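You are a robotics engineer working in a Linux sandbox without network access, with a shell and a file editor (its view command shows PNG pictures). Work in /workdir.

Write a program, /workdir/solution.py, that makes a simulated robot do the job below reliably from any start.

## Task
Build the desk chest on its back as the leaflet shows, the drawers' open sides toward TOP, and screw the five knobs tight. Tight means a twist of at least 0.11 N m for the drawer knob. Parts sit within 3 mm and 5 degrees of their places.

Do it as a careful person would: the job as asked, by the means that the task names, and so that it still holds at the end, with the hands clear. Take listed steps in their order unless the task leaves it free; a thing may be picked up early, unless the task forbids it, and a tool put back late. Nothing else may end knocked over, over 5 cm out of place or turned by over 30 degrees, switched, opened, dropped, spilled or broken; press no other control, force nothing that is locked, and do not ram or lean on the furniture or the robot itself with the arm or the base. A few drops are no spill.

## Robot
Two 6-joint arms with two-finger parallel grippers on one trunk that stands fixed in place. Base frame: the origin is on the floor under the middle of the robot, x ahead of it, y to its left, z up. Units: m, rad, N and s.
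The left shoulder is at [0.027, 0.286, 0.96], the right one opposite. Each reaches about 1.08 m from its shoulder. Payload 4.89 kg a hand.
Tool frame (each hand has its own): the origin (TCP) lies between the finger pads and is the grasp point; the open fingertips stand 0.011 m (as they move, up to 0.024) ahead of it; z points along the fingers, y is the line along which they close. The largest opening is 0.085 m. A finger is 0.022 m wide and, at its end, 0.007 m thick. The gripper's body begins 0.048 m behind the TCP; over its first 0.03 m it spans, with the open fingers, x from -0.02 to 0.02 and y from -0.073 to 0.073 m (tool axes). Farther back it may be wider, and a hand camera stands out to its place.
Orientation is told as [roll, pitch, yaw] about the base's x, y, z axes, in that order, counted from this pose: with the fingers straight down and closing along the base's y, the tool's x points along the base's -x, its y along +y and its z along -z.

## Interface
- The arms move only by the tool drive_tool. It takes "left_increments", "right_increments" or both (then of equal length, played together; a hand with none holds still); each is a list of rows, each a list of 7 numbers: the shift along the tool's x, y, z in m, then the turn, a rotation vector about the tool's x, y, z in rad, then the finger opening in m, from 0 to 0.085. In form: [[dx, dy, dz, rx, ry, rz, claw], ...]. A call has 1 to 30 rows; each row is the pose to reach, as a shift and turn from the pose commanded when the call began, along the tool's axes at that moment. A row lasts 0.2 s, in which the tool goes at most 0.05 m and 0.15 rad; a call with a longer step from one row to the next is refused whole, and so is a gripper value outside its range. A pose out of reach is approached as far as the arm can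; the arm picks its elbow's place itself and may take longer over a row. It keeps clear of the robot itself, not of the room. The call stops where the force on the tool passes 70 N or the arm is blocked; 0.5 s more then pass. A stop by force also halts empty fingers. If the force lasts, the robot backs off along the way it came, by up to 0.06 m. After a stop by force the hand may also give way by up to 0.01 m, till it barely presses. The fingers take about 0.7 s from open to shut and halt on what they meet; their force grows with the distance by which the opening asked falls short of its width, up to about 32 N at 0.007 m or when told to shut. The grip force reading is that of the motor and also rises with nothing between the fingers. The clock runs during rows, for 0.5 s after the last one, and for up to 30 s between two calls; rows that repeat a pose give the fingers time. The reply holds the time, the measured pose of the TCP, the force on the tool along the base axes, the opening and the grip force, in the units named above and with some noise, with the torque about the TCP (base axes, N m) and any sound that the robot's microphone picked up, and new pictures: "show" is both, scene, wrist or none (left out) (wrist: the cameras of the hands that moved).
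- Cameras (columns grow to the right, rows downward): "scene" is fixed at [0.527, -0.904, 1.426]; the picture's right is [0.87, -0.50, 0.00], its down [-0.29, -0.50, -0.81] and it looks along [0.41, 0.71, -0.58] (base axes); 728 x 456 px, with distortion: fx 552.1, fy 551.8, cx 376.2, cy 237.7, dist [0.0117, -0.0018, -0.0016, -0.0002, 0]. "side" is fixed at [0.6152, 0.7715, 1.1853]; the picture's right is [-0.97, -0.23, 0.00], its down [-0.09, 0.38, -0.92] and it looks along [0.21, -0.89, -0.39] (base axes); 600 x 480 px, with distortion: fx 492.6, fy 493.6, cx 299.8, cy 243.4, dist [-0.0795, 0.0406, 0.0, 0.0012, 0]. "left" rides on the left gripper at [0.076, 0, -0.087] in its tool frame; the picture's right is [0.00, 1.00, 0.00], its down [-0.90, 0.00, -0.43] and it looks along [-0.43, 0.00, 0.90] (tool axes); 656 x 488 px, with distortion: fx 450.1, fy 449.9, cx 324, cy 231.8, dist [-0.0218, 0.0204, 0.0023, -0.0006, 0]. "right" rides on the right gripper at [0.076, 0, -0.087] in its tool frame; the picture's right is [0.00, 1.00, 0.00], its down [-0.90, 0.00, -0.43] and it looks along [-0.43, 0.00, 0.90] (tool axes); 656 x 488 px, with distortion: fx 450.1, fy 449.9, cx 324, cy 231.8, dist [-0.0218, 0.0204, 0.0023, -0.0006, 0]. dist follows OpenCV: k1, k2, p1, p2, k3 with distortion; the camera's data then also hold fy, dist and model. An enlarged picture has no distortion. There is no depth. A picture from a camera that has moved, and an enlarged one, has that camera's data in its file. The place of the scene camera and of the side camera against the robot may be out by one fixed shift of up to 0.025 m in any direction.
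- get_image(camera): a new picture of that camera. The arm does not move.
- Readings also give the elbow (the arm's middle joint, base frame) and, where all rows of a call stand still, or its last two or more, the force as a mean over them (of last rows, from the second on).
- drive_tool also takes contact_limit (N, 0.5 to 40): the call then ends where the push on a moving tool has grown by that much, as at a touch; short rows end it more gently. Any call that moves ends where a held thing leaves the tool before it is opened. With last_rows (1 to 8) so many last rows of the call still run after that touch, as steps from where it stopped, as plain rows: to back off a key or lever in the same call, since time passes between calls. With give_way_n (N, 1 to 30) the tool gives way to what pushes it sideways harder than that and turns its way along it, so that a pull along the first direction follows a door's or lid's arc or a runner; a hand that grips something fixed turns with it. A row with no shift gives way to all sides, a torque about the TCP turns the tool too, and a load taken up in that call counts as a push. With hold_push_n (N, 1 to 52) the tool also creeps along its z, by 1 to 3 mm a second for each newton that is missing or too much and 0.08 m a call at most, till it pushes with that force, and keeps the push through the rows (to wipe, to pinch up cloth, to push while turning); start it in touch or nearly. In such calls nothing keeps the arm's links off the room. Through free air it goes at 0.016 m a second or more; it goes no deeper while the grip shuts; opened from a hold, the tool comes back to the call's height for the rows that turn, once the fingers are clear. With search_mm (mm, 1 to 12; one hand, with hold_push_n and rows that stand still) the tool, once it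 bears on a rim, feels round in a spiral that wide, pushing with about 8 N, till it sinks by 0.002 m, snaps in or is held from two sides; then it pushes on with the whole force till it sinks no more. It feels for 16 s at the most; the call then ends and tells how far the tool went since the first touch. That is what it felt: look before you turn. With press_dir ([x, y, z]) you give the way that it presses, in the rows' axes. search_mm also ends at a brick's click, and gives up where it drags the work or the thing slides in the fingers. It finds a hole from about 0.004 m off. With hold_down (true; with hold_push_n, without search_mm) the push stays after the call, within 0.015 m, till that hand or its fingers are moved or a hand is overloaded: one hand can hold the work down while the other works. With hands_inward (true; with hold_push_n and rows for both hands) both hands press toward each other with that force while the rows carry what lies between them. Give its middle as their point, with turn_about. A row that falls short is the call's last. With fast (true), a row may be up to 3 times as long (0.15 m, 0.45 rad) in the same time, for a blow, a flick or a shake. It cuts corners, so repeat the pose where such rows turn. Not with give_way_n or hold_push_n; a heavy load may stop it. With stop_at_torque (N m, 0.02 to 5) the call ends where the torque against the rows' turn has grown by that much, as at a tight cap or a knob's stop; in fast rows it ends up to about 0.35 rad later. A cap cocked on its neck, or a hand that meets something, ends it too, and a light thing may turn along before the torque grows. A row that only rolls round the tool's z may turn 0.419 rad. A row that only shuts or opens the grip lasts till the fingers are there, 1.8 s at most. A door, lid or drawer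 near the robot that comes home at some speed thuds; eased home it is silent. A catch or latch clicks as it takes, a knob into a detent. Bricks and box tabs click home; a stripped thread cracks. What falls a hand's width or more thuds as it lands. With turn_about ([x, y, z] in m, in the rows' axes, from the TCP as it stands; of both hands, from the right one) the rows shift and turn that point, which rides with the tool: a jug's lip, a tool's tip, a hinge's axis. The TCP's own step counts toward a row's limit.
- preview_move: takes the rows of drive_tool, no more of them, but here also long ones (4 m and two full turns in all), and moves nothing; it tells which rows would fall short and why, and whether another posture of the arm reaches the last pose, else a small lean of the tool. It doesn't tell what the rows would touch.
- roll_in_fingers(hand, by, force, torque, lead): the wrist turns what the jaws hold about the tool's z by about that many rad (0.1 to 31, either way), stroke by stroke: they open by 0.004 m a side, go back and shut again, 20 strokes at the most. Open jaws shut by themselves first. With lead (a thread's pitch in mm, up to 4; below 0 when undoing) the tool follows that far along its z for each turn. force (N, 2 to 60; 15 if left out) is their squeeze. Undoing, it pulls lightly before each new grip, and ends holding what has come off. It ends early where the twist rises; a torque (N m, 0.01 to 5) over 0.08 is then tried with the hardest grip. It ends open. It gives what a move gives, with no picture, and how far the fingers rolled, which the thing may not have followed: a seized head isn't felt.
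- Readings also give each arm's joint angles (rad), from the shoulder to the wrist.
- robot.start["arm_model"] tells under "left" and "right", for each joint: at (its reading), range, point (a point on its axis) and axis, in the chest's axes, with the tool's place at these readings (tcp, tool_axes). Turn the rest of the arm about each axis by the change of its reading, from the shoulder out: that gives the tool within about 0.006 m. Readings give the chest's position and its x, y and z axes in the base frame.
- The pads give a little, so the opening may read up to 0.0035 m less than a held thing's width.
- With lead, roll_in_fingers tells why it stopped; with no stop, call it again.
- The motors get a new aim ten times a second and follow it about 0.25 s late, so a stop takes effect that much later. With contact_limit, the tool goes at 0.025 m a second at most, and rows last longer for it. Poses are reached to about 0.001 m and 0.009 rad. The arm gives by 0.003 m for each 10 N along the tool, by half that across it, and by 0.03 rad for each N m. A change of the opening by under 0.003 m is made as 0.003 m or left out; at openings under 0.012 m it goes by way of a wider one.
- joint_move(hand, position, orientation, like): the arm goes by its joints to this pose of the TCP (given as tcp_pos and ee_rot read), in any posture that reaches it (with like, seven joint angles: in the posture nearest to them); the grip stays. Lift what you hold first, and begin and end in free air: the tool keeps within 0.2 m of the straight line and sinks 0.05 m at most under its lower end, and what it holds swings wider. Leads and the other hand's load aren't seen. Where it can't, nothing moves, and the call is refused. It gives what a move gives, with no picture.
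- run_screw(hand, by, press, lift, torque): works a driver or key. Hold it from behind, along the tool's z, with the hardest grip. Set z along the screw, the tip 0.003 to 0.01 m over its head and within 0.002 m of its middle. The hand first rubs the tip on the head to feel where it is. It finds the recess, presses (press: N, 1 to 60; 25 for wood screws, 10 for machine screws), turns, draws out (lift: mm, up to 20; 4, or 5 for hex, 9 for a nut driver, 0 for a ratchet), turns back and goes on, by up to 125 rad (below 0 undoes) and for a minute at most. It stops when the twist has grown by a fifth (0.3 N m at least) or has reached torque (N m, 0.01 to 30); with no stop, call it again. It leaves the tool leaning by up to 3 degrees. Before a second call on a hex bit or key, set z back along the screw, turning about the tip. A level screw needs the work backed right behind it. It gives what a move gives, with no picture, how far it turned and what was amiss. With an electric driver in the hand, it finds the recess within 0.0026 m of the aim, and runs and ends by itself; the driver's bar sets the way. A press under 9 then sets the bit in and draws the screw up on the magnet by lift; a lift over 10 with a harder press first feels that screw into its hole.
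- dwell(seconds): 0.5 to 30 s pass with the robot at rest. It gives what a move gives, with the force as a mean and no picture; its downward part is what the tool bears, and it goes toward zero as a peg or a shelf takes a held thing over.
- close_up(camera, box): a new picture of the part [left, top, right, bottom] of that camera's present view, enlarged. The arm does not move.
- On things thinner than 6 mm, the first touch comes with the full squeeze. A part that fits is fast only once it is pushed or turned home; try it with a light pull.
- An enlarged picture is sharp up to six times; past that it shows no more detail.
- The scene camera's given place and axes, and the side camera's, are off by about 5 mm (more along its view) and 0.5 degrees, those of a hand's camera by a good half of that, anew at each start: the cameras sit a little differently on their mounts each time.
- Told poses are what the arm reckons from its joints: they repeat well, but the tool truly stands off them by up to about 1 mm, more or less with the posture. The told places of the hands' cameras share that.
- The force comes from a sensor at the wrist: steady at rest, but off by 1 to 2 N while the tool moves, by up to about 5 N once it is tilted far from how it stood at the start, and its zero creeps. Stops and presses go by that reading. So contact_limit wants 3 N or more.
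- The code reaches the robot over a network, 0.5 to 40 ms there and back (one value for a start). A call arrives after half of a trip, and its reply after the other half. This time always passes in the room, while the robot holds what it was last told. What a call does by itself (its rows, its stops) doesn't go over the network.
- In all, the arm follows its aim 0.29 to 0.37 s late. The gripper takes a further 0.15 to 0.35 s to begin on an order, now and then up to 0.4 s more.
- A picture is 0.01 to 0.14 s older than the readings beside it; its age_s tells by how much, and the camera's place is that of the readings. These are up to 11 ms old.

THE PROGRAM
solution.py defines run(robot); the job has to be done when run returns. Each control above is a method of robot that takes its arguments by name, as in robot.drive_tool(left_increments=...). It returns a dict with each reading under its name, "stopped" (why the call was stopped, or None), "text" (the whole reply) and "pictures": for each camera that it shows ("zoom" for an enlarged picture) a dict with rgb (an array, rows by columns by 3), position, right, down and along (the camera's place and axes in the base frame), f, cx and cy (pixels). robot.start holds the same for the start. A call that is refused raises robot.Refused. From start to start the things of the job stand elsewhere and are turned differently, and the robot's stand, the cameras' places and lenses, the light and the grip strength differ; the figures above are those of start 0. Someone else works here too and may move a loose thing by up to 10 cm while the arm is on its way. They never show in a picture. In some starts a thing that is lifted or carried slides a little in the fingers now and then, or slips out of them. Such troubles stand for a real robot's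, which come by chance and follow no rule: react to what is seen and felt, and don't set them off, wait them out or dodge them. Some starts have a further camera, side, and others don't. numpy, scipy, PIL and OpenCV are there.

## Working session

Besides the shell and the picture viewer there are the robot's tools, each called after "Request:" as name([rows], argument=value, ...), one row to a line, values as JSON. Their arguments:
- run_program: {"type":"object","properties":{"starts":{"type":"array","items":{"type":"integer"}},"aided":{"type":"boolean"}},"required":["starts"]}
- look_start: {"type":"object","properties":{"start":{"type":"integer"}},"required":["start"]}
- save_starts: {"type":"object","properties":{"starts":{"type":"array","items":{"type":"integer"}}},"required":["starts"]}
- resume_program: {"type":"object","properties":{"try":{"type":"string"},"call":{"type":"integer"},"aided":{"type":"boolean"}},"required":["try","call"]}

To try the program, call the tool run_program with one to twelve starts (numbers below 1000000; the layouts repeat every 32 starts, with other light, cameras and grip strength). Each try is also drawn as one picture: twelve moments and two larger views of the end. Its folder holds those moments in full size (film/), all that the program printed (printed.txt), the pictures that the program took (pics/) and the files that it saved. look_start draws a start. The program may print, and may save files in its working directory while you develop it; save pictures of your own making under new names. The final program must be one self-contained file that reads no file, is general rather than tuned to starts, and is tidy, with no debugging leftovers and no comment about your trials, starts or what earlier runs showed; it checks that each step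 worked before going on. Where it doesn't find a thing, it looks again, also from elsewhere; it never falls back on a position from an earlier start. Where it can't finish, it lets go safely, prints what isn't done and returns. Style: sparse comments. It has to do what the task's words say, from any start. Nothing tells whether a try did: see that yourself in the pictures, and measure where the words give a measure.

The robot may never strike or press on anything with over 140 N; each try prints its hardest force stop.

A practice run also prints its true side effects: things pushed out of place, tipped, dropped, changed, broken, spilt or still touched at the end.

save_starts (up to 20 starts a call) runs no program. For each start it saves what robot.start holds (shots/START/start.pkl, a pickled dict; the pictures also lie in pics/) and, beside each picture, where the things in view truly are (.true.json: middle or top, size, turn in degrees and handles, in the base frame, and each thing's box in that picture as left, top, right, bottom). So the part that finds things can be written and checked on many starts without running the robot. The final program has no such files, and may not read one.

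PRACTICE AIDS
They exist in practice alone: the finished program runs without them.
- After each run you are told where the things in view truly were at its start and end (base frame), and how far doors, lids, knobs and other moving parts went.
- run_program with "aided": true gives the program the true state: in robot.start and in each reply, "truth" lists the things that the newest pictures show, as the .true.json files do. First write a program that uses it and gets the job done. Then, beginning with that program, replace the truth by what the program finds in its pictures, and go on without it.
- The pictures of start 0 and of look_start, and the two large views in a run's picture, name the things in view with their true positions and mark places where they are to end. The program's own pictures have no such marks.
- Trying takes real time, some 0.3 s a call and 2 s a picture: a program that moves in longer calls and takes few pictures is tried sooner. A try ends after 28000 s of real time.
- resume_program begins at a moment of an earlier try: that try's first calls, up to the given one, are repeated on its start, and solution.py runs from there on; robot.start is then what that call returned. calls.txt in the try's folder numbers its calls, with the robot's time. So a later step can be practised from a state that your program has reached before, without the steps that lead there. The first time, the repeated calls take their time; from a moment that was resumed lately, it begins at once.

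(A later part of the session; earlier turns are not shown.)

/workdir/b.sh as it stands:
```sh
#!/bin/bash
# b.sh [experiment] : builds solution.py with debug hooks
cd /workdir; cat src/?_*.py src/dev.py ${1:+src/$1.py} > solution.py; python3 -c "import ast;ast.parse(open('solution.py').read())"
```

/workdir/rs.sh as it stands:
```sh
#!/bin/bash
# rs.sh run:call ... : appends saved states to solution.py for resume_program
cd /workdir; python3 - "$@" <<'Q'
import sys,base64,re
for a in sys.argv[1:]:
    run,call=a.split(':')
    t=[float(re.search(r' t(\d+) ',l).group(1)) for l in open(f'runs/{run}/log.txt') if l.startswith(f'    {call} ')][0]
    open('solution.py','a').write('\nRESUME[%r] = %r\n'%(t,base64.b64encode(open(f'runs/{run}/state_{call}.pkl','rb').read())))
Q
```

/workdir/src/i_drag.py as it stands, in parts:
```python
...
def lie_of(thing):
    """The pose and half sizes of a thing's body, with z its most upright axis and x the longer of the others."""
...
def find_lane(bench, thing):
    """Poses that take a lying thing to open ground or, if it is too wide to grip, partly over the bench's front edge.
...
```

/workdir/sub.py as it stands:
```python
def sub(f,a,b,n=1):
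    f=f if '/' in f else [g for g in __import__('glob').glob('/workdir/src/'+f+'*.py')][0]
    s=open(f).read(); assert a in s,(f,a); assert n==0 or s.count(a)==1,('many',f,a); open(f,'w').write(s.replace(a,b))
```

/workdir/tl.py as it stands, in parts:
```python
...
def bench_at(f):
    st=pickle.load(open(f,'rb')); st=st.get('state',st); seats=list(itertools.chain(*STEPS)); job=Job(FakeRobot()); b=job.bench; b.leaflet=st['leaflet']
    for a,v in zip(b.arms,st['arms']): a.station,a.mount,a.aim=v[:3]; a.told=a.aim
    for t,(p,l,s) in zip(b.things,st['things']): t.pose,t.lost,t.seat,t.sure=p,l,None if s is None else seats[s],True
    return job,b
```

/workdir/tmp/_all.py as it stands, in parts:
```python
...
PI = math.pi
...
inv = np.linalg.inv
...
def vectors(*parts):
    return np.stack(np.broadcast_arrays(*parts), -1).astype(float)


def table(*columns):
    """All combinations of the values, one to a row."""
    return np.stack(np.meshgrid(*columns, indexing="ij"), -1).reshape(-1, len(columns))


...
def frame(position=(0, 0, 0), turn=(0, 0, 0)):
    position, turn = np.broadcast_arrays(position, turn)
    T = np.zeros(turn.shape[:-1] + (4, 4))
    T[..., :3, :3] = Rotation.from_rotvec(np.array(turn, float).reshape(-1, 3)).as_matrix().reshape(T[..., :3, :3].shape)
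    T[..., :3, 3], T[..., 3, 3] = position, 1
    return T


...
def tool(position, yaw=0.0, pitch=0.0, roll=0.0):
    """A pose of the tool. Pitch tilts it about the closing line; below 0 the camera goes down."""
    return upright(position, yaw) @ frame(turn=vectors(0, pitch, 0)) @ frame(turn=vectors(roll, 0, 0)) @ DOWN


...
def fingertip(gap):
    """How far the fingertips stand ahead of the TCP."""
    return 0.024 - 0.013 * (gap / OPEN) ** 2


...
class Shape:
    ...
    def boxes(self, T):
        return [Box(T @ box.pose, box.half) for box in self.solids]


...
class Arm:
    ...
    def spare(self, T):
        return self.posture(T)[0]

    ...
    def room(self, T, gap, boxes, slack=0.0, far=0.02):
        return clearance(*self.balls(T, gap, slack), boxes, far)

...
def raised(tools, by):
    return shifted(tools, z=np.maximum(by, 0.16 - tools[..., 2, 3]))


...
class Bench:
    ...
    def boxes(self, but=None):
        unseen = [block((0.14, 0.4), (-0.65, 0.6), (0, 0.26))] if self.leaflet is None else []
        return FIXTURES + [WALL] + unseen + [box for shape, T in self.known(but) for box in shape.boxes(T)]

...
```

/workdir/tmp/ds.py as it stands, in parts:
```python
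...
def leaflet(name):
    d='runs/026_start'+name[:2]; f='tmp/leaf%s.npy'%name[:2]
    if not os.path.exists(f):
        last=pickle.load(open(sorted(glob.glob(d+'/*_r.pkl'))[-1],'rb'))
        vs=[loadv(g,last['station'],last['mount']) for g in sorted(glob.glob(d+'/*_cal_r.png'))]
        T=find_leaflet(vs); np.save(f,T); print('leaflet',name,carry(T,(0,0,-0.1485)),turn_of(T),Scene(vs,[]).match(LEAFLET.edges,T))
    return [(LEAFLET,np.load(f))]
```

View /workdir/runs/044_start64/film.png

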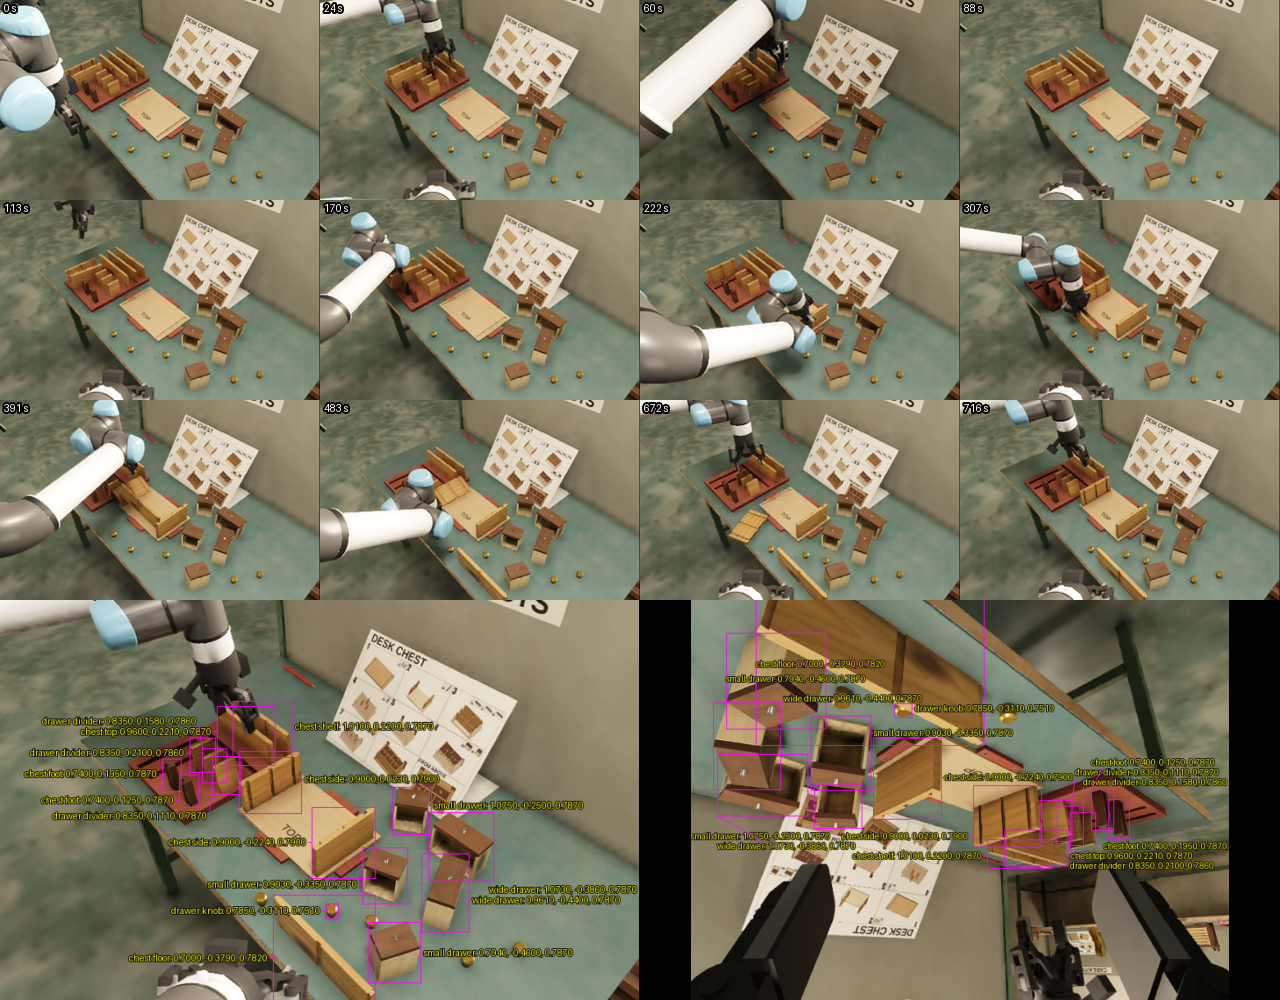

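```bash
cd /workdir && cat src/g_bench.py src/e_station.py
```

```text
# ---------------------------------------------------------------- what is where

class Seat:
    def __init__(self, name, shape, x, y, yaw=0.0, turn=0):
        self.name, self.shape = name, shape
        self.pose = upright((x, y, RIM + shape.height / 2 * (1 if shape is KNOB else -1)), yaw) @ HALF_TURNS[turn]


class Thing:
    """While it is lost, its pose only tells where to begin the search. A drawer is sure once its open side was seen."""

    def __init__(self, seats, pose, lost=False):
        self.shape, self.seats, self.seat, self.misses = seats[0].shape, seats, None, 0
        self.found_at(pose)
        self.lost = lost

    def found_at(self, pose):
        self.pose, self.lost, self.sure = pose, False, self.shape not in DRAWERS


CELLS = [(WIDE, 0.026, 0.061), (WIDE, 0.026, -0.061), (SMALL, -0.037, 0.081), (SMALL, -0.037, 0), (SMALL, -0.037, -0.081)]
STEPS = [
    [Seat("right side", SIDE, 0, -0.1235), Seat("left side", SIDE, 0, 0.1235, turn=1)],
    [Seat("floor", FLOOR, 0.0575, 0, PI / 2), Seat("top", TOP, -0.0685, 0, PI / 2), Seat("shelf", SHELF, -0.0055, 0, PI / 2)],
    [Seat("right divider", DIVIDER, -0.037, -0.0405), Seat("left divider", DIVIDER, -0.037, 0.0405),
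     Seat("lower divider", DIVIDER, 0.026, 0)],
    [Seat("right foot", FOOT, 0.0865, -0.1235), Seat("left foot", FOOT, 0.0865, 0.1235)],
    [Seat(f"drawer {k}", shape, x, y, -PI / 2) for k, (shape, x, y) in enumerate(CELLS, 1)],
    [Seat(f"knob {k}", KNOB, x, y) for k, (_, x, y) in enumerate(CELLS, 1)],
]
RACK_SLOTS = [(-0.1095, 0.365), (-0.1095, 0.420), (0.011, 0.320), (0.061, 0.320), (0.111, 0.320),
              (-0.064, 0.206), (-0.064, 0.258), (-0.064, 0.310), (-0.159, 0.225), (-0.159, 0.295)]
LOOSE_AREA = np.array([0.03, -0.22, 0]), (0.3, 0.42)
SURVEY = [(-0.08, -0.05, 0.3, 1.3), (0.08, -0.15, 0.5, 1.25), (-0.02, -0.42, 0, 1.3), (0.12, -0.42, -0.3, 1.1), (0, -0.25, -0.7, 1.15)]
ROUND = [(0, 1.45), (-0.55, 0.9), (-1.1, 1.2), (0, 0.85), (0.55, 1.15), (1.1, 0.9), (1.5, 1.25)]
WALL = block((0.36, 0.45), (-0.9, 0.9), (0, 0.8))


class Bench:
    """The two arms, and what is known to stand on the bench."""

    def __init__(self, robot):
        self.arms = self.left, self.right = Arm(robot, "left"), Arm(robot, "right")
        self.parked, self.leaflet, self.things, self.reserved = None, None, [], []
        for seat, (x, y) in zip(itertools.chain(*STEPS), RACK_SLOTS):
            self.things.append(Thing([seat], frame((x, y, 0.004 + seat.shape.height / 2) - place(seat.pose)) @ seat.pose))
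        for step in STEPS[-2:]:
            self.things += [Thing([other for other in step if other.shape is seat.shape], frame(LOOSE_AREA[0]), True) for seat in step]

    def known(self, but=None):
        things = [(thing.shape, thing.pose) for thing in self.things if not thing.lost and thing is not but]
        return things + ([] if self.leaflet is None else [(LEAFLET, self.leaflet)])

    def boxes(self, but=None):
        unseen = [block((0.14, 0.4), (-0.65, 0.6), (0, 0.26))] if self.leaflet is None else []
        return FIXTURES + [WALL] + unseen + [box for shape, T in self.known(but) for box in shape.boxes(T)]

    def lost(self):
        return sorted((thing for thing in self.things if thing.lost), key=lambda thing: -norm(thing.shape.body.half))

    def free_spots(self, thing, rest):
        """Poses on the open bench for a thing that lies as in rest, and what each costs."""
        x, y, yaw = table(np.arange(-0.2, 0.11, 0.025), np.arange(-0.56, 0.56, 0.04), np.arange(8) * PI / 4).T
        poses = upright(vectors(x, y, 0), yaw) @ rest
        points = carry(poses, thing.shape.core)
        room = clearance(points, 0.004, self.boxes(thing)[1:] + self.reserved, 0.07)
        inside = np.min(BENCH.half[:2] - abs(points[..., :2] - place(BENCH.pose)[:2]), (1, 2))
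        way = sum(norm(place(poses) - place(T), axis=1) for T in (thing.pose, thing.pose, thing.seats[0].pose))
        way += 6 * (norm(poses - thing.pose, axis=1) @ (1, 1, 1, 10) < 1)
        free = (room > 0.012) & (inside > 0.04)
        return poses[free], 0.015 / room[free] + (0.1 if thing.shape is KNOB else 0.03) / inside[free] + 0.5 * way[free]

    def park(self, arm):
        """Takes the hand out of the way, to where its camera overlooks the station."""
        x, y, z = carry(inv(arm.station), arm.shoulder + (0.47, 0.03 * arm.side, 0.08))
        arm.travel(tool((x, y, z), math.atan2(-y, -x), -0.7), self.boxes(), claw=OPEN, stay=2)

    def clear_for(self, arm):
        other = self.left if arm is self.right else self.right
        if other is not self.parked:
            self.park(other)
        self.parked = other
        return arm

    def nearer(self, point):
        return self.clear_for(min(self.arms, key=lambda arm: norm(point - arm.base) + 0.1 * (arm is self.parked)))

    def look(self, arm, target, distance, swing, dip, screens=()):
        """A view from about the wanted direction, or from the nearest one that is in reach and open; if there is one."""
        tries = table((0, 0.3, -0.3, 0.6, -0.6, 1, -1), (0, -0.15, 0.15, -0.3, 0.3, -0.45), (0, 0.05, 0.1, 0.2, 0.3))
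        poses = np.array([camera_pose(target, distance + extra, arm.heading(target) + swing + aside, dip + steeper)
                          for aside, steeper, extra in tries])
        rays = carry(poses, (0.076, 0, -0.087)) - target
        costs = abs(tries) @ (1, 2, 4) + 1.5 * np.any([ray_hits(box, target, rays) < 1 for box in screens], 0)
        boxes = self.boxes()
        able = (arm.spare(poses) > 0.015) & (arm.room(poses, OPEN, boxes + [BLANKET], far=0.04) > 0.03)
        for T in poses[able][np.argsort(costs[able], kind="stable")]:
            if arm.route(arm.goal, T, boxes) is not None:
                arm.travel(T, boxes, claw=OPEN, stay=2)
                return [arm.look()]
        return []

    def look_round(self, centre, distance, sides, thing=None):
        arm = self.nearer(centre)
        screens = [box for shape, T in self.known(thing) for box in shape.boxes(T)] if thing else ()
        return [view for swing, dip in sides for view in self.look(arm, centre, distance, swing, dip, screens)]

    def locate_station(self, arm):
        """Finds the station, then measures it and the hand's camera from many sides. Gives the views."""
        self.clear_for(arm)
        for view in (view for y in (0, 0.15, -0.15, 0.3, -0.3) for view in self.look(arm, y * Y, 0.6, -arm.heading(y * Y), 1.15)):
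            score, found = spot_station(view)
            if score > 0.5:
                arm.station = arm.station @ found
                break
        else:
            raise Trouble("the back panel is not to be seen")
        views, good, middle = [], 0, np.array([-0.02, 0.04 + 0.06 * arm.side, PANEL_TOP])
        for farther in (0, 0.04):
            for swing, dip, distance in ((0, 1.1, 0.36), (0.6, 0.85, 0.42), (1.2, 1.25, 0.3), (0.5, 1.5, 0.28), (-0.1, 0.8, 0.36),
                                         (-0.5, 1.45, 0.4), (-1.2, 1.2, 0.3), (-0.7, 0.9, 0.34)):
                views += self.look(arm, middle, distance + farther, swing, dip)
                good = fit_frames(arm, views, 0.015 if good < 10 else 0.008)
            if fit_frames(arm, views, 0.004) >= 28:
                arm.cast = colour_cast(views)
                return views
        raise Trouble("the screws of the jig are not to be seen")

    def check(self, thing, views):
        """Fits a thing's pose anew. If the views show that it is not there, it counts as lost."""
        scene, shape = Scene(views, self.known(thing)), thing.shape
        if scene.tally(shape.edges, thing.pose)[1] > 0.08:
            T = scene.knob_at(place(thing.pose)) if shape is KNOB and not thing.seat else scene.refine(shape, thing.pose)
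            thing.lost = scene.score(shape, T) < (0.3 if thing.seat else 0.37)
            if thing.seat and (thing.lost or not sits(T, thing.seat)):
                thing.seat = None
            if not thing.lost and not thing.seat:
                thing.pose = T
        return not thing.lost

    def locate_stud(self, arm, seat):
        """The foot of the stud over a cell, if its drawer is home."""
        front, eyes, studs = place(seat.pose) * (1, 1, 0) + RIM * Z, [], []
        for view in (view for swing in (-0.5, 0.5, 0, 1, -1) for view in self.look(arm, front, 0.22, swing, 1.1)):
            stud = find_stud(view, front)
            if stud is not None:
                eyes.append(view.eye)
                studs.append(stud)
                slopes = (np.array(eyes) - studs)[:, :2] / (np.array(eyes) - studs)[:, 2:]
                slopes -= slopes.mean(0)
                if norm(slopes) > 0.2:
                    rise = -np.sum(slopes * (np.array(studs) - front)[:, :2]) / np.sum(slopes ** 2)
                    if abs(rise) < 0.0025:
                        return np.mean(studs, 0)
        return None

    def confirm(self, thing, seat):
        """Looks whether the thing is home in the seat, and notes it."""
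        thing.seat, thing.pose, before = seat, seat.pose, thing.pose
        top = place(seat.pose) * (1, 1, 0) + RIM * Z
        if thing.shape not in DRAWERS:
            self.check(thing, self.look_round(top, 0.2 + norm(thing.shape.body.half), [(-0.5, 1.0), (0.5, 1.0)]))
        elif self.locate_stud(self.nearer(top), seat) is None:
            thing.seat = None
        if not thing.seat and thing.pose is seat.pose:
            thing.pose = before
        return bool(thing.seat)

    def study(self, thing):
        """Looks closely at a thing before it is taken; for a drawer, until its open side is clear."""
        shape, views = thing.shape, []
        target = place(thing.pose) + 0.6 * (abs(thing.pose[2, :3]) @ shape.body.half) * Z
        ahead = self.nearer(target).heading(target)
        first = np.clip(wrap(2 * (math.atan2(thing.pose[1, 1], thing.pose[0, 1]) - ahead)) / 2, -0.9, 0.9)
        distance = 0.2 + norm(shape.body.half)
        for sides in [(first, 0.9), (first - math.copysign(1, first), 1.1)], [(first, 0.7)], [(1.2, 0.8)], [(-1.2, 0.8)]:
            views += self.look_round(target, distance, sides, thing)
            if not self.check(thing, views):
                raise Trouble(f"a {shape.name} is no longer where it was")
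            if shape not in DRAWERS or not ready(shape, thing.pose):
                return
            scene = Scene(views, self.known(thing))
            votes = scene.open_side(shape, thing.pose)
            if votes >= 2 - thing.sure or votes <= -2:
                thing.pose, thing.sure = scene.refine(shape, thing.pose @ HALF_TURNS[0 if votes > 0 else 3]), True
                return
        if not thing.sure:
            thing.pose = scene.variant(shape, thing.pose)

    def survey(self):
        """Looks over the loose drawers and knobs, and finds those that stand on the bench."""
        arm = self.clear_for(self.right)
        views = [view for x, y, heading, dip in SURVEY
                 for view in self.look(arm, np.array([x, y, 0]), 0.5, heading - arm.heading((x, y)), dip)]
        for thing in self.things[len(RACK_SLOTS):]:
            if not thing.lost and not thing.seat:
                self.check(thing, views)
        for shape in (WIDE, SMALL, KNOB):
            missing, scene = [thing for thing in self.lost() if thing.shape is shape], Scene(views, self.known())
            if missing:
                if shape is KNOB:
                    poses = map(scene.knob_at, scene.brass_spots(*LOOSE_AREA, 0.02))
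                else:
                    poses = [scene.variant(shape, scene.refine(shape, T)) for T in scene.standing_drawers(shape, *LOOSE_AREA)]
                for score, T in scene.ranked(shape, poses):
                    if missing and score > (0.45 if shape is KNOB else 0.55) and Scene([], self.known()).fits(shape, T):
                        missing.pop().found_at(T)

    def search(self, views, centre):
        """Searches the views for what is lost, and makes sure of it from close by."""
        for thing in self.lost():
            for score, T in Scene(views, self.known()).search(thing.shape, centre, 0.17)[:1]:
                if score > 0.35:
                    size = norm(thing.shape.body.half)
                    scene = Scene(self.look_round(place(T), 0.2 + size, ROUND[::2], thing), self.known())
                    score, T = max([(scene.score(thing.shape, T), T)] + scene.search(thing.shape, place(T), 0.03 + size), key=lambda pair: pair[0])
                    if score > (0.44 if norm(place(T - thing.pose)[:2]) < 0.1 else 0.5):
                        thing.found_at(T)

    def review(self, centre):
        """Looks at a place from many sides, checks what should be there and searches for what is lost."""
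        centre = np.array([*centre[:2], 0.03])
        views = self.look_round(centre, 0.38, ROUND)
        self.search(views, centre)
        firm = any(thing.seat and thing.shape in BOARDS for thing in self.things)
        near = [thing for thing in self.things
                if not (thing.lost or firm and thing.seat) and norm(place(thing.pose) - centre) < 0.25]
        if not all([self.check(thing, views) for thing in near]):
            self.search(views, centre)

    def find_lost(self):
        """Searches the whole bench, beginning where the thing was last seen."""
        if any(thing.shape is KNOB or thing.shape in DRAWERS for thing in self.lost()):
            self.survey()
        for thing in self.lost():
            centres = table((-0.12, 0.1), np.arange(-0.5, 0.51, 0.2), 0)
            for centre in [place(thing.pose), *sorted(centres, key=lambda centre: norm(centre - place(thing.pose)))]:
                if thing.lost:
                    self.review(centre)


def sits(T, seat):
    """Whether a thing at T is home."""
    miss = inv(seat.pose) @ T
    swing = math.acos(min(1, miss[2, 2])) if seat.shape is KNOB else norm(turn_of(miss))
    return norm(place(miss)) < 0.003 and swing < (0.3 if seat.shape is KNOB else 0.07)


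def guided(thing, seat):
    """Whether the thing is on its way into the seat."""
    misses = inv(seat.pose) @ thing.pose @ (SPINS if seat.shape is KNOB else seat.shape.turns)
    depth = 0.0075 if seat.shape is KNOB else max(seat.shape.guide - 0.004, 0.0025)
    return any(norm(miss[:2, 3]) < 0.005 and abs(miss[2, 3]) < depth and norm(turn_of(miss)) < 0.15 for miss in misses)


# ---------------------------------------------------------------- the station

SCREWS = np.array([(-0.0048 + a * 0.028, b * 0.1506, 0.0096) for a in (-1, 1) for b in (-1, 1)]
                  + [(0.0028 + a * 0.1041, b * 0.038, 0.0096) for a in (-1, 1) for b in (-1, 1)]
                  + [(-0.0148, 0.197, 0.0185), (-0.0148, 0.443, 0.0185), (-0.1928, 0.197, 0.0185)])


def spot_station(view):
    """Where the back panel lies between its red stops, with the rack to its left; a pose and a score."""
    step = 0.003
    grid = level_grid((0, 0, PANEL_TOP), (0.45, 0.6), step)
    seen = view.shows(grid)
    rgb = view.colours(grid)
    picture = np.dstack([np.clip(redness(rgb), -0.1, 0.3) * 3, np.log(rgb[..., 0] + 20) * 0.5]).astype(np.float32)
    picture[~seen] = np.median(picture[seen], 0)
    best = (0, None)
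    for yaw in np.arange(-0.4, 0.41, 0.025):
        x, y, _ = np.moveaxis(carry(upright((0, 0, 0), -yaw), level_grid((0, 0, 0), (0.14, 0.21), step)), -1, 0)
        model = np.zeros(x.shape + (2,), np.float32)
        model[(abs(x - 0.0028) < 0.114) & (abs(y) < 0.048)] = (1, 0.15)
        model[(abs(x + 0.0048) < 0.038) & (abs(y) < 0.16)] = (1, 0.15)
        model[(abs(x - 0.0028) < 0.0935) & (abs(y) < 0.14)] = (0.35, 0.45)
        model[(x < 0.145) & (y > 0.185)] = (1, 0)
        scores = cv2.matchTemplate(picture, model, cv2.TM_CCOEFF_NORMED)
        i, j = np.unravel_index(scores.argmax(), scores.shape)
        if scores[i, j] > best[0]:
            best = scores[i, j], upright((*grid[i + x.shape[0] // 2, j + x.shape[1] // 2, :2], 0), yaw)
    return best


def find_screw(view, spot, within):
    """The pixel of a grey screw head on red near the spot, if one shows."""
    if not view.shows(spot, 12):
        return None
    step = 0.00025
    grid = level_grid(spot, within + 0.006, step)
    red = redness(view.colours(grid))
    radius = norm(level_grid((0, 0, 0), 0.006, step), axis=-1)
    ring, head = (radius > 0.004) & (radius < 0.0058), radius < 0.0032
    scores = cv2.filter2D(red, -1, (ring / ring.sum() - head / head.sum()).astype(np.float32))
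    scores[norm(grid - spot, axis=-1) > within] = 0
    if scores.max() < 0.1:
        return None
    centre = grid[np.unravel_index(scores.argmax(), scores.shape)]
    for _ in range(4):
        radius = norm(grid - centre, axis=-1)
        around = red[(radius > 0.0045) & (radius < 0.006)]
        contrast = np.median(around) - np.median(red[radius < 0.0025])
        if around.std() >= 0.25 * contrast:
            return None
        weights = np.clip(((np.median(around) - red) / contrast - 0.25) * 2, 0, 1) * (radius < 0.005)
        centre = np.tensordot(weights, grid, 2) / weights.sum()
    return view.project(centre)


def fit_frames(arm, views, within):
    """Fits the station's pose and the camera's seat on the hand to the screws. Gives the count of good ones."""
    sightings = []
    for view in views:
        found = [(screw, find_screw(view, screw, within)) for screw in SCREWS]
        found = [pair for pair in found if pair[1] is not None]
        if found:
            sightings.append((view, *map(np.array, zip(*found))))
    if not sightings:
        return 0
    start = np.r_[place(arm.mount), turn_of(arm.mount), place(arm.station), turn_of(arm.station)]
    usual = np.r_[np.zeros(6), start[6:9], 0, 0, start[11]]
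    spread = np.array([0.004] * 3 + [0.006] * 3 + [0.03, 0.03, 0.01, 0.002, 0.002, 0.05])

    def misses(p):
        camera, back = arm.camera @ frame(p[:3], p[3:6]), inv(frame(p[6:9], p[9:]))
        errors = [view.project(screws, back @ view.told @ camera) - pixels for view, screws, pixels in sightings]
        return np.r_[np.concatenate(errors).ravel(), 0.5 * (p - usual) / spread]

    fit = least_squares(misses, start, x_scale=0.001, loss="soft_l1", f_scale=0.5)
    arm.mount, arm.station = frame(fit.x[:3], fit.x[3:6]), frame(fit.x[6:9], fit.x[9:])
    for view in views:
        view.locate(arm)
    return int(np.sum(norm(fit.fun[:-12].reshape(-1, 2), axis=1) < 1))


def colour_cast(views):
    """The hues of the bare back panel. Where its red is too bright for the camera, the darker rack tells it."""
    panel, rack = (np.median(np.concatenate([view.colours(points)[view.shows(points)] for view in views]), 0)
                   for points in (level_grid(PANEL_TOP * Z, (0.07, 0.1), 0.02), level_grid((-0.1, 0.197, RACK_TOP), (0.08, 0), 0.01)))
    red, yellow = views[0].hues(panel)
    return np.array([max(red, views[0].hues(rack)[0] - 0.44) if panel[0] > 250 else red, yellow])
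```

```bash
cd /workdir && cat > tmp/dr.py <<'Q'
from tl import *
job,b=bench_at('runs/045_start74/state_20.pkl')
thing=b.things[4]; lane=find_lane(b,thing)
(lie, half), boxes = lie_of(thing), b.boxes(thing)
print(lie.round(3),half,b.leaflet.round(3), lane[:8,:3,3].round(3))
yaw, pitch = table(np.arange(24) * PI / 12, (0, -0.25, 0.25, -0.5, 0.5)).T
gaps = np.clip(2 / np.maximum(abs(np.sin(yaw)) / half[0], abs(np.cos(yaw)) / half[1]) - 0.04, 0, 0.078)
tools = lie @ tool(vectors(0, 0, half[2] + 0.011 * abs(np.sin(pitch))), yaw, pitch) @ frame(vectors(0, 0, -fingertip(gaps)))
paths=(lane[:28] @ inv(thing.pose))[:, None] @ tools
for arm in b.arms:
    c=[(arm.spare(paths) > 0.01), (arm.room(paths, gaps, boxes) > 0.002), (arm.spare(raised(paths, 0.04)) > 0.01)]
    print([int(x[0].sum()) for x in c], (c[0]&c[1])[0].sum(),(c[0]&c[1]&c[2])[0].sum(), arm.spare(paths)[0].max())
Q
PYTHONPATH=.:$PYTHONPATH python3 tmp/dr.py; ls runs/045_start74/*study*png | head -2
```

```text
[[-0.039  0.934  0.355  0.135]
 [-0.999 -0.042  0.002  0.209]
 [ 0.016 -0.355  0.935  0.022]
 [ 0.     0.     0.     1.   ]] [0.1165 0.0425 0.006 ] [[-0.005 -0.849  0.528  0.315]
 [ 1.    -0.005  0.002  0.141]
 [ 0.001  0.528  0.849  0.132]
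 [ 0.     0.     0.     1.   ]] [[0.138 0.209 0.022]
 [0.138 0.219 0.022]
 [0.138 0.229 0.022]
 [0.138 0.239 0.022]
 [0.138 0.249 0.022]
 [0.138 0.259 0.022]
 [0.138 0.269 0.022]
 [0.138 0.279 0.022]]
[0, 100, 0] 0 0 -0.005476424060585683
[0, 100, 0] 0 0 -0.12680030434157263
runs/045_start74/001_study_l.png
runs/045_start74/002_study_l.png
```

```bash
cd /workdir && python3 - <<'Q'
from sub import sub
sub('i_d','(0, -0.25, 0.25, -0.5, 0.5)).T','np.arange(-4, 5) / 4).T')
Q
sed -i 's/(0, -0.25, 0.25, -0.5, 0.5)).T/np.arange(-4, 5) \/ 4).T/' tmp/dr.py; PYTHONPATH=.:$PYTHONPATH python3 tmp/dr.py | tail -2;  ./b.sh x6 && ./rs.sh 038_start74:211 038_start66:165
```

```text
[20, 146, 20] 18 18 0.09264032076939976
[0, 144, 0] 0 0 -0.03378445280606679
```

Request:
resume_program(try="038_start74", call=211, aided=true)

```text
start 74: the program ran to its end; ended at 1458 s after 657 calls; force stops 0; side effects: wc shelf1 on the floor; picture: runs/046_start74/film.png
truly, at the start (base frame, m): chest side middle [0.74, 0.37, 0.789], turned 90.0 degrees; chest side middle [0.739, 0.315, 0.789], turned -90.0 degrees; chest top middle [0.91, 0.27, 0.787], turned -90.0 degrees; chest shelf middle [0.96, 0.27, 0.787], turned -90.0 degrees; chest floor middle [0.86, 0.27, 0.787], turned -90.0 degrees; drawer divider middle [0.785, 0.26, 0.786], turned -90.0 degrees; drawer divider middle [0.785, 0.208, 0.786], turned -90.0 degrees; drawer divider middle [0.785, 0.156, 0.786], turned -90.0 degrees; chest foot middle [0.69, 0.245, 0.787], turned -90.0 degrees; chest foot middle [0.69, 0.175, 0.787], turned -90.0 degrees; small drawer middle [0.805, -0.406, 0.787], turned 118.0 degrees; small drawer middle [0.919, -0.316, 0.787], turned -31.0 degrees; small drawer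 middle [1.049, -0.332, 0.787], turned -158.0 degrees; wide drawer middle [1.025, -0.205, 0.787], turned 72.0 degrees; wide drawer middle [0.906, -0.493, 0.787], turned -75.0 degrees; drawer knob middle [0.677, -0.016, 0.751], turned 53.0 degrees
truly, at the end (base frame, m): chest side middle [0.849, 0.074, 0.79], turned 90.0 degrees; chest side middle [0.85, -0.173, 0.79], turned -90.0 degrees; chest top middle [0.782, -0.05, 0.792], turned -90.0 degrees; chest shelf middle [0.57, 0.314, 0.006], turned -114.0 degrees; chest floor middle [0.908, -0.05, 0.792], turned -90.0 degrees; drawer divider middle [0.785, 0.26, 0.786], turned -90.0 degrees; drawer divider middle [0.785, 0.208, 0.786], turned -90.0 degrees; drawer divider middle [0.785, 0.156, 0.786], turned -90.0 degrees; chest foot middle [0.69, 0.245, 0.787], turned -90.0 degrees; chest foot middle [0.69, 0.175, 0.787], turned -90.0 degrees; small drawer middle [0.805, -0.406, 0.787], turned 118.0 degrees; small drawer middle [0.919, -0.316, 0.787], turned -31.0 degrees; small drawer middle [1.049, -0.332, 0.787], turned -158.0 degrees; wide drawer middle [1.025, -0.205, 0.787], turned 72.0 degrees; wide drawer middle [0.906, -0.493, 0.787], turned -75.0 degrees; drawer knob middle [0.677, -0.016, 0.751], turned 53.0 degrees
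Trouble: the fingers did not get hold of a shelf
Trouble: the fingers did not get hold of a shelf
Trouble: a shelf is no longer where it was
Trouble: there is no way to get at the shelf
CRASH RuntimeError('enough 16')
```

Request:
resume_program(try="038_start66", call=165, aided=true)

```text
start 66: the program ran to its end; ended at 2824 s after 1382 calls; force stops 0; side effects: wc side0 on the floor; picture: runs/047_start66/film.png
truly, at the start (base frame, m): chest side middle [0.739, 0.37, 0.789], turned 90.0 degrees; chest side middle [0.739, 0.315, 0.789], turned -90.0 degrees; chest top middle [0.91, 0.27, 0.787], turned -90.0 degrees; chest shelf middle [0.96, 0.27, 0.787], turned -90.0 degrees; chest floor middle [0.86, 0.27, 0.787], turned -90.0 degrees; drawer divider middle [0.785, 0.26, 0.786], turned -90.0 degrees; drawer divider middle [0.785, 0.208, 0.786], turned -90.0 degrees; drawer divider middle [0.785, 0.156, 0.786], turned -90.0 degrees; chest foot middle [0.69, 0.245, 0.787], turned -90.0 degrees; chest foot middle [0.69, 0.175, 0.787], turned -90.0 degrees; small drawer middle [1.027, -0.236, 0.787], turned -10.0 degrees; small drawer middle [1.047, -0.357, 0.787], turned 55.0 degrees; small drawer middle [0.718, -0.327, 0.787], turned -80.0 degrees; wide drawer middle [0.996, -0.523, 0.787], turned 45.0 degrees; wide drawer middle [0.877, -0.307, 0.787], turned -97.0 degrees; drawer knob middle [0.64, -0.094, 0.751], turned -127.0 degrees
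truly, at the end (base frame, m): chest side middle [0.271, 0.044, 0.031], turned 9.0 degrees; chest side middle [0.849, -0.174, 0.79], turned -90.0 degrees; chest top middle [0.91, 0.27, 0.787], turned -90.0 degrees; chest shelf middle [0.96, 0.27, 0.787], turned -90.0 degrees; chest floor middle [0.86, 0.27, 0.787], turned -90.0 degrees; drawer divider middle [0.785, 0.26, 0.786], turned -90.0 degrees; drawer divider middle [0.785, 0.208, 0.786], turned -90.0 degrees; drawer divider middle [0.785, 0.156, 0.786], turned -90.0 degrees; chest foot middle [0.69, 0.245, 0.787], turned -90.0 degrees; chest foot middle [0.69, 0.175, 0.787], turned -90.0 degrees; small drawer middle [1.027, -0.236, 0.787], turned -10.0 degrees; small drawer middle [1.047, -0.357, 0.787], turned 55.0 degrees; small drawer middle [0.718, -0.327, 0.787], turned -80.0 degrees; wide drawer middle [0.996, -0.523, 0.787], turned 45.0 degrees; wide drawer middle [0.877, -0.307, 0.787], turned -97.0 degrees; drawer knob middle [0.8, -0.289, 0.751], turned -141.0 degrees
Trouble: the fingers did not get hold of a side
Trouble: there is no way to get at the left side
Trouble: there is no way to get at the left side
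Trouble: there is no way to get at the left side
Trouble: there is no way to get at the left side
CRASH RuntimeError('enough 19')
```

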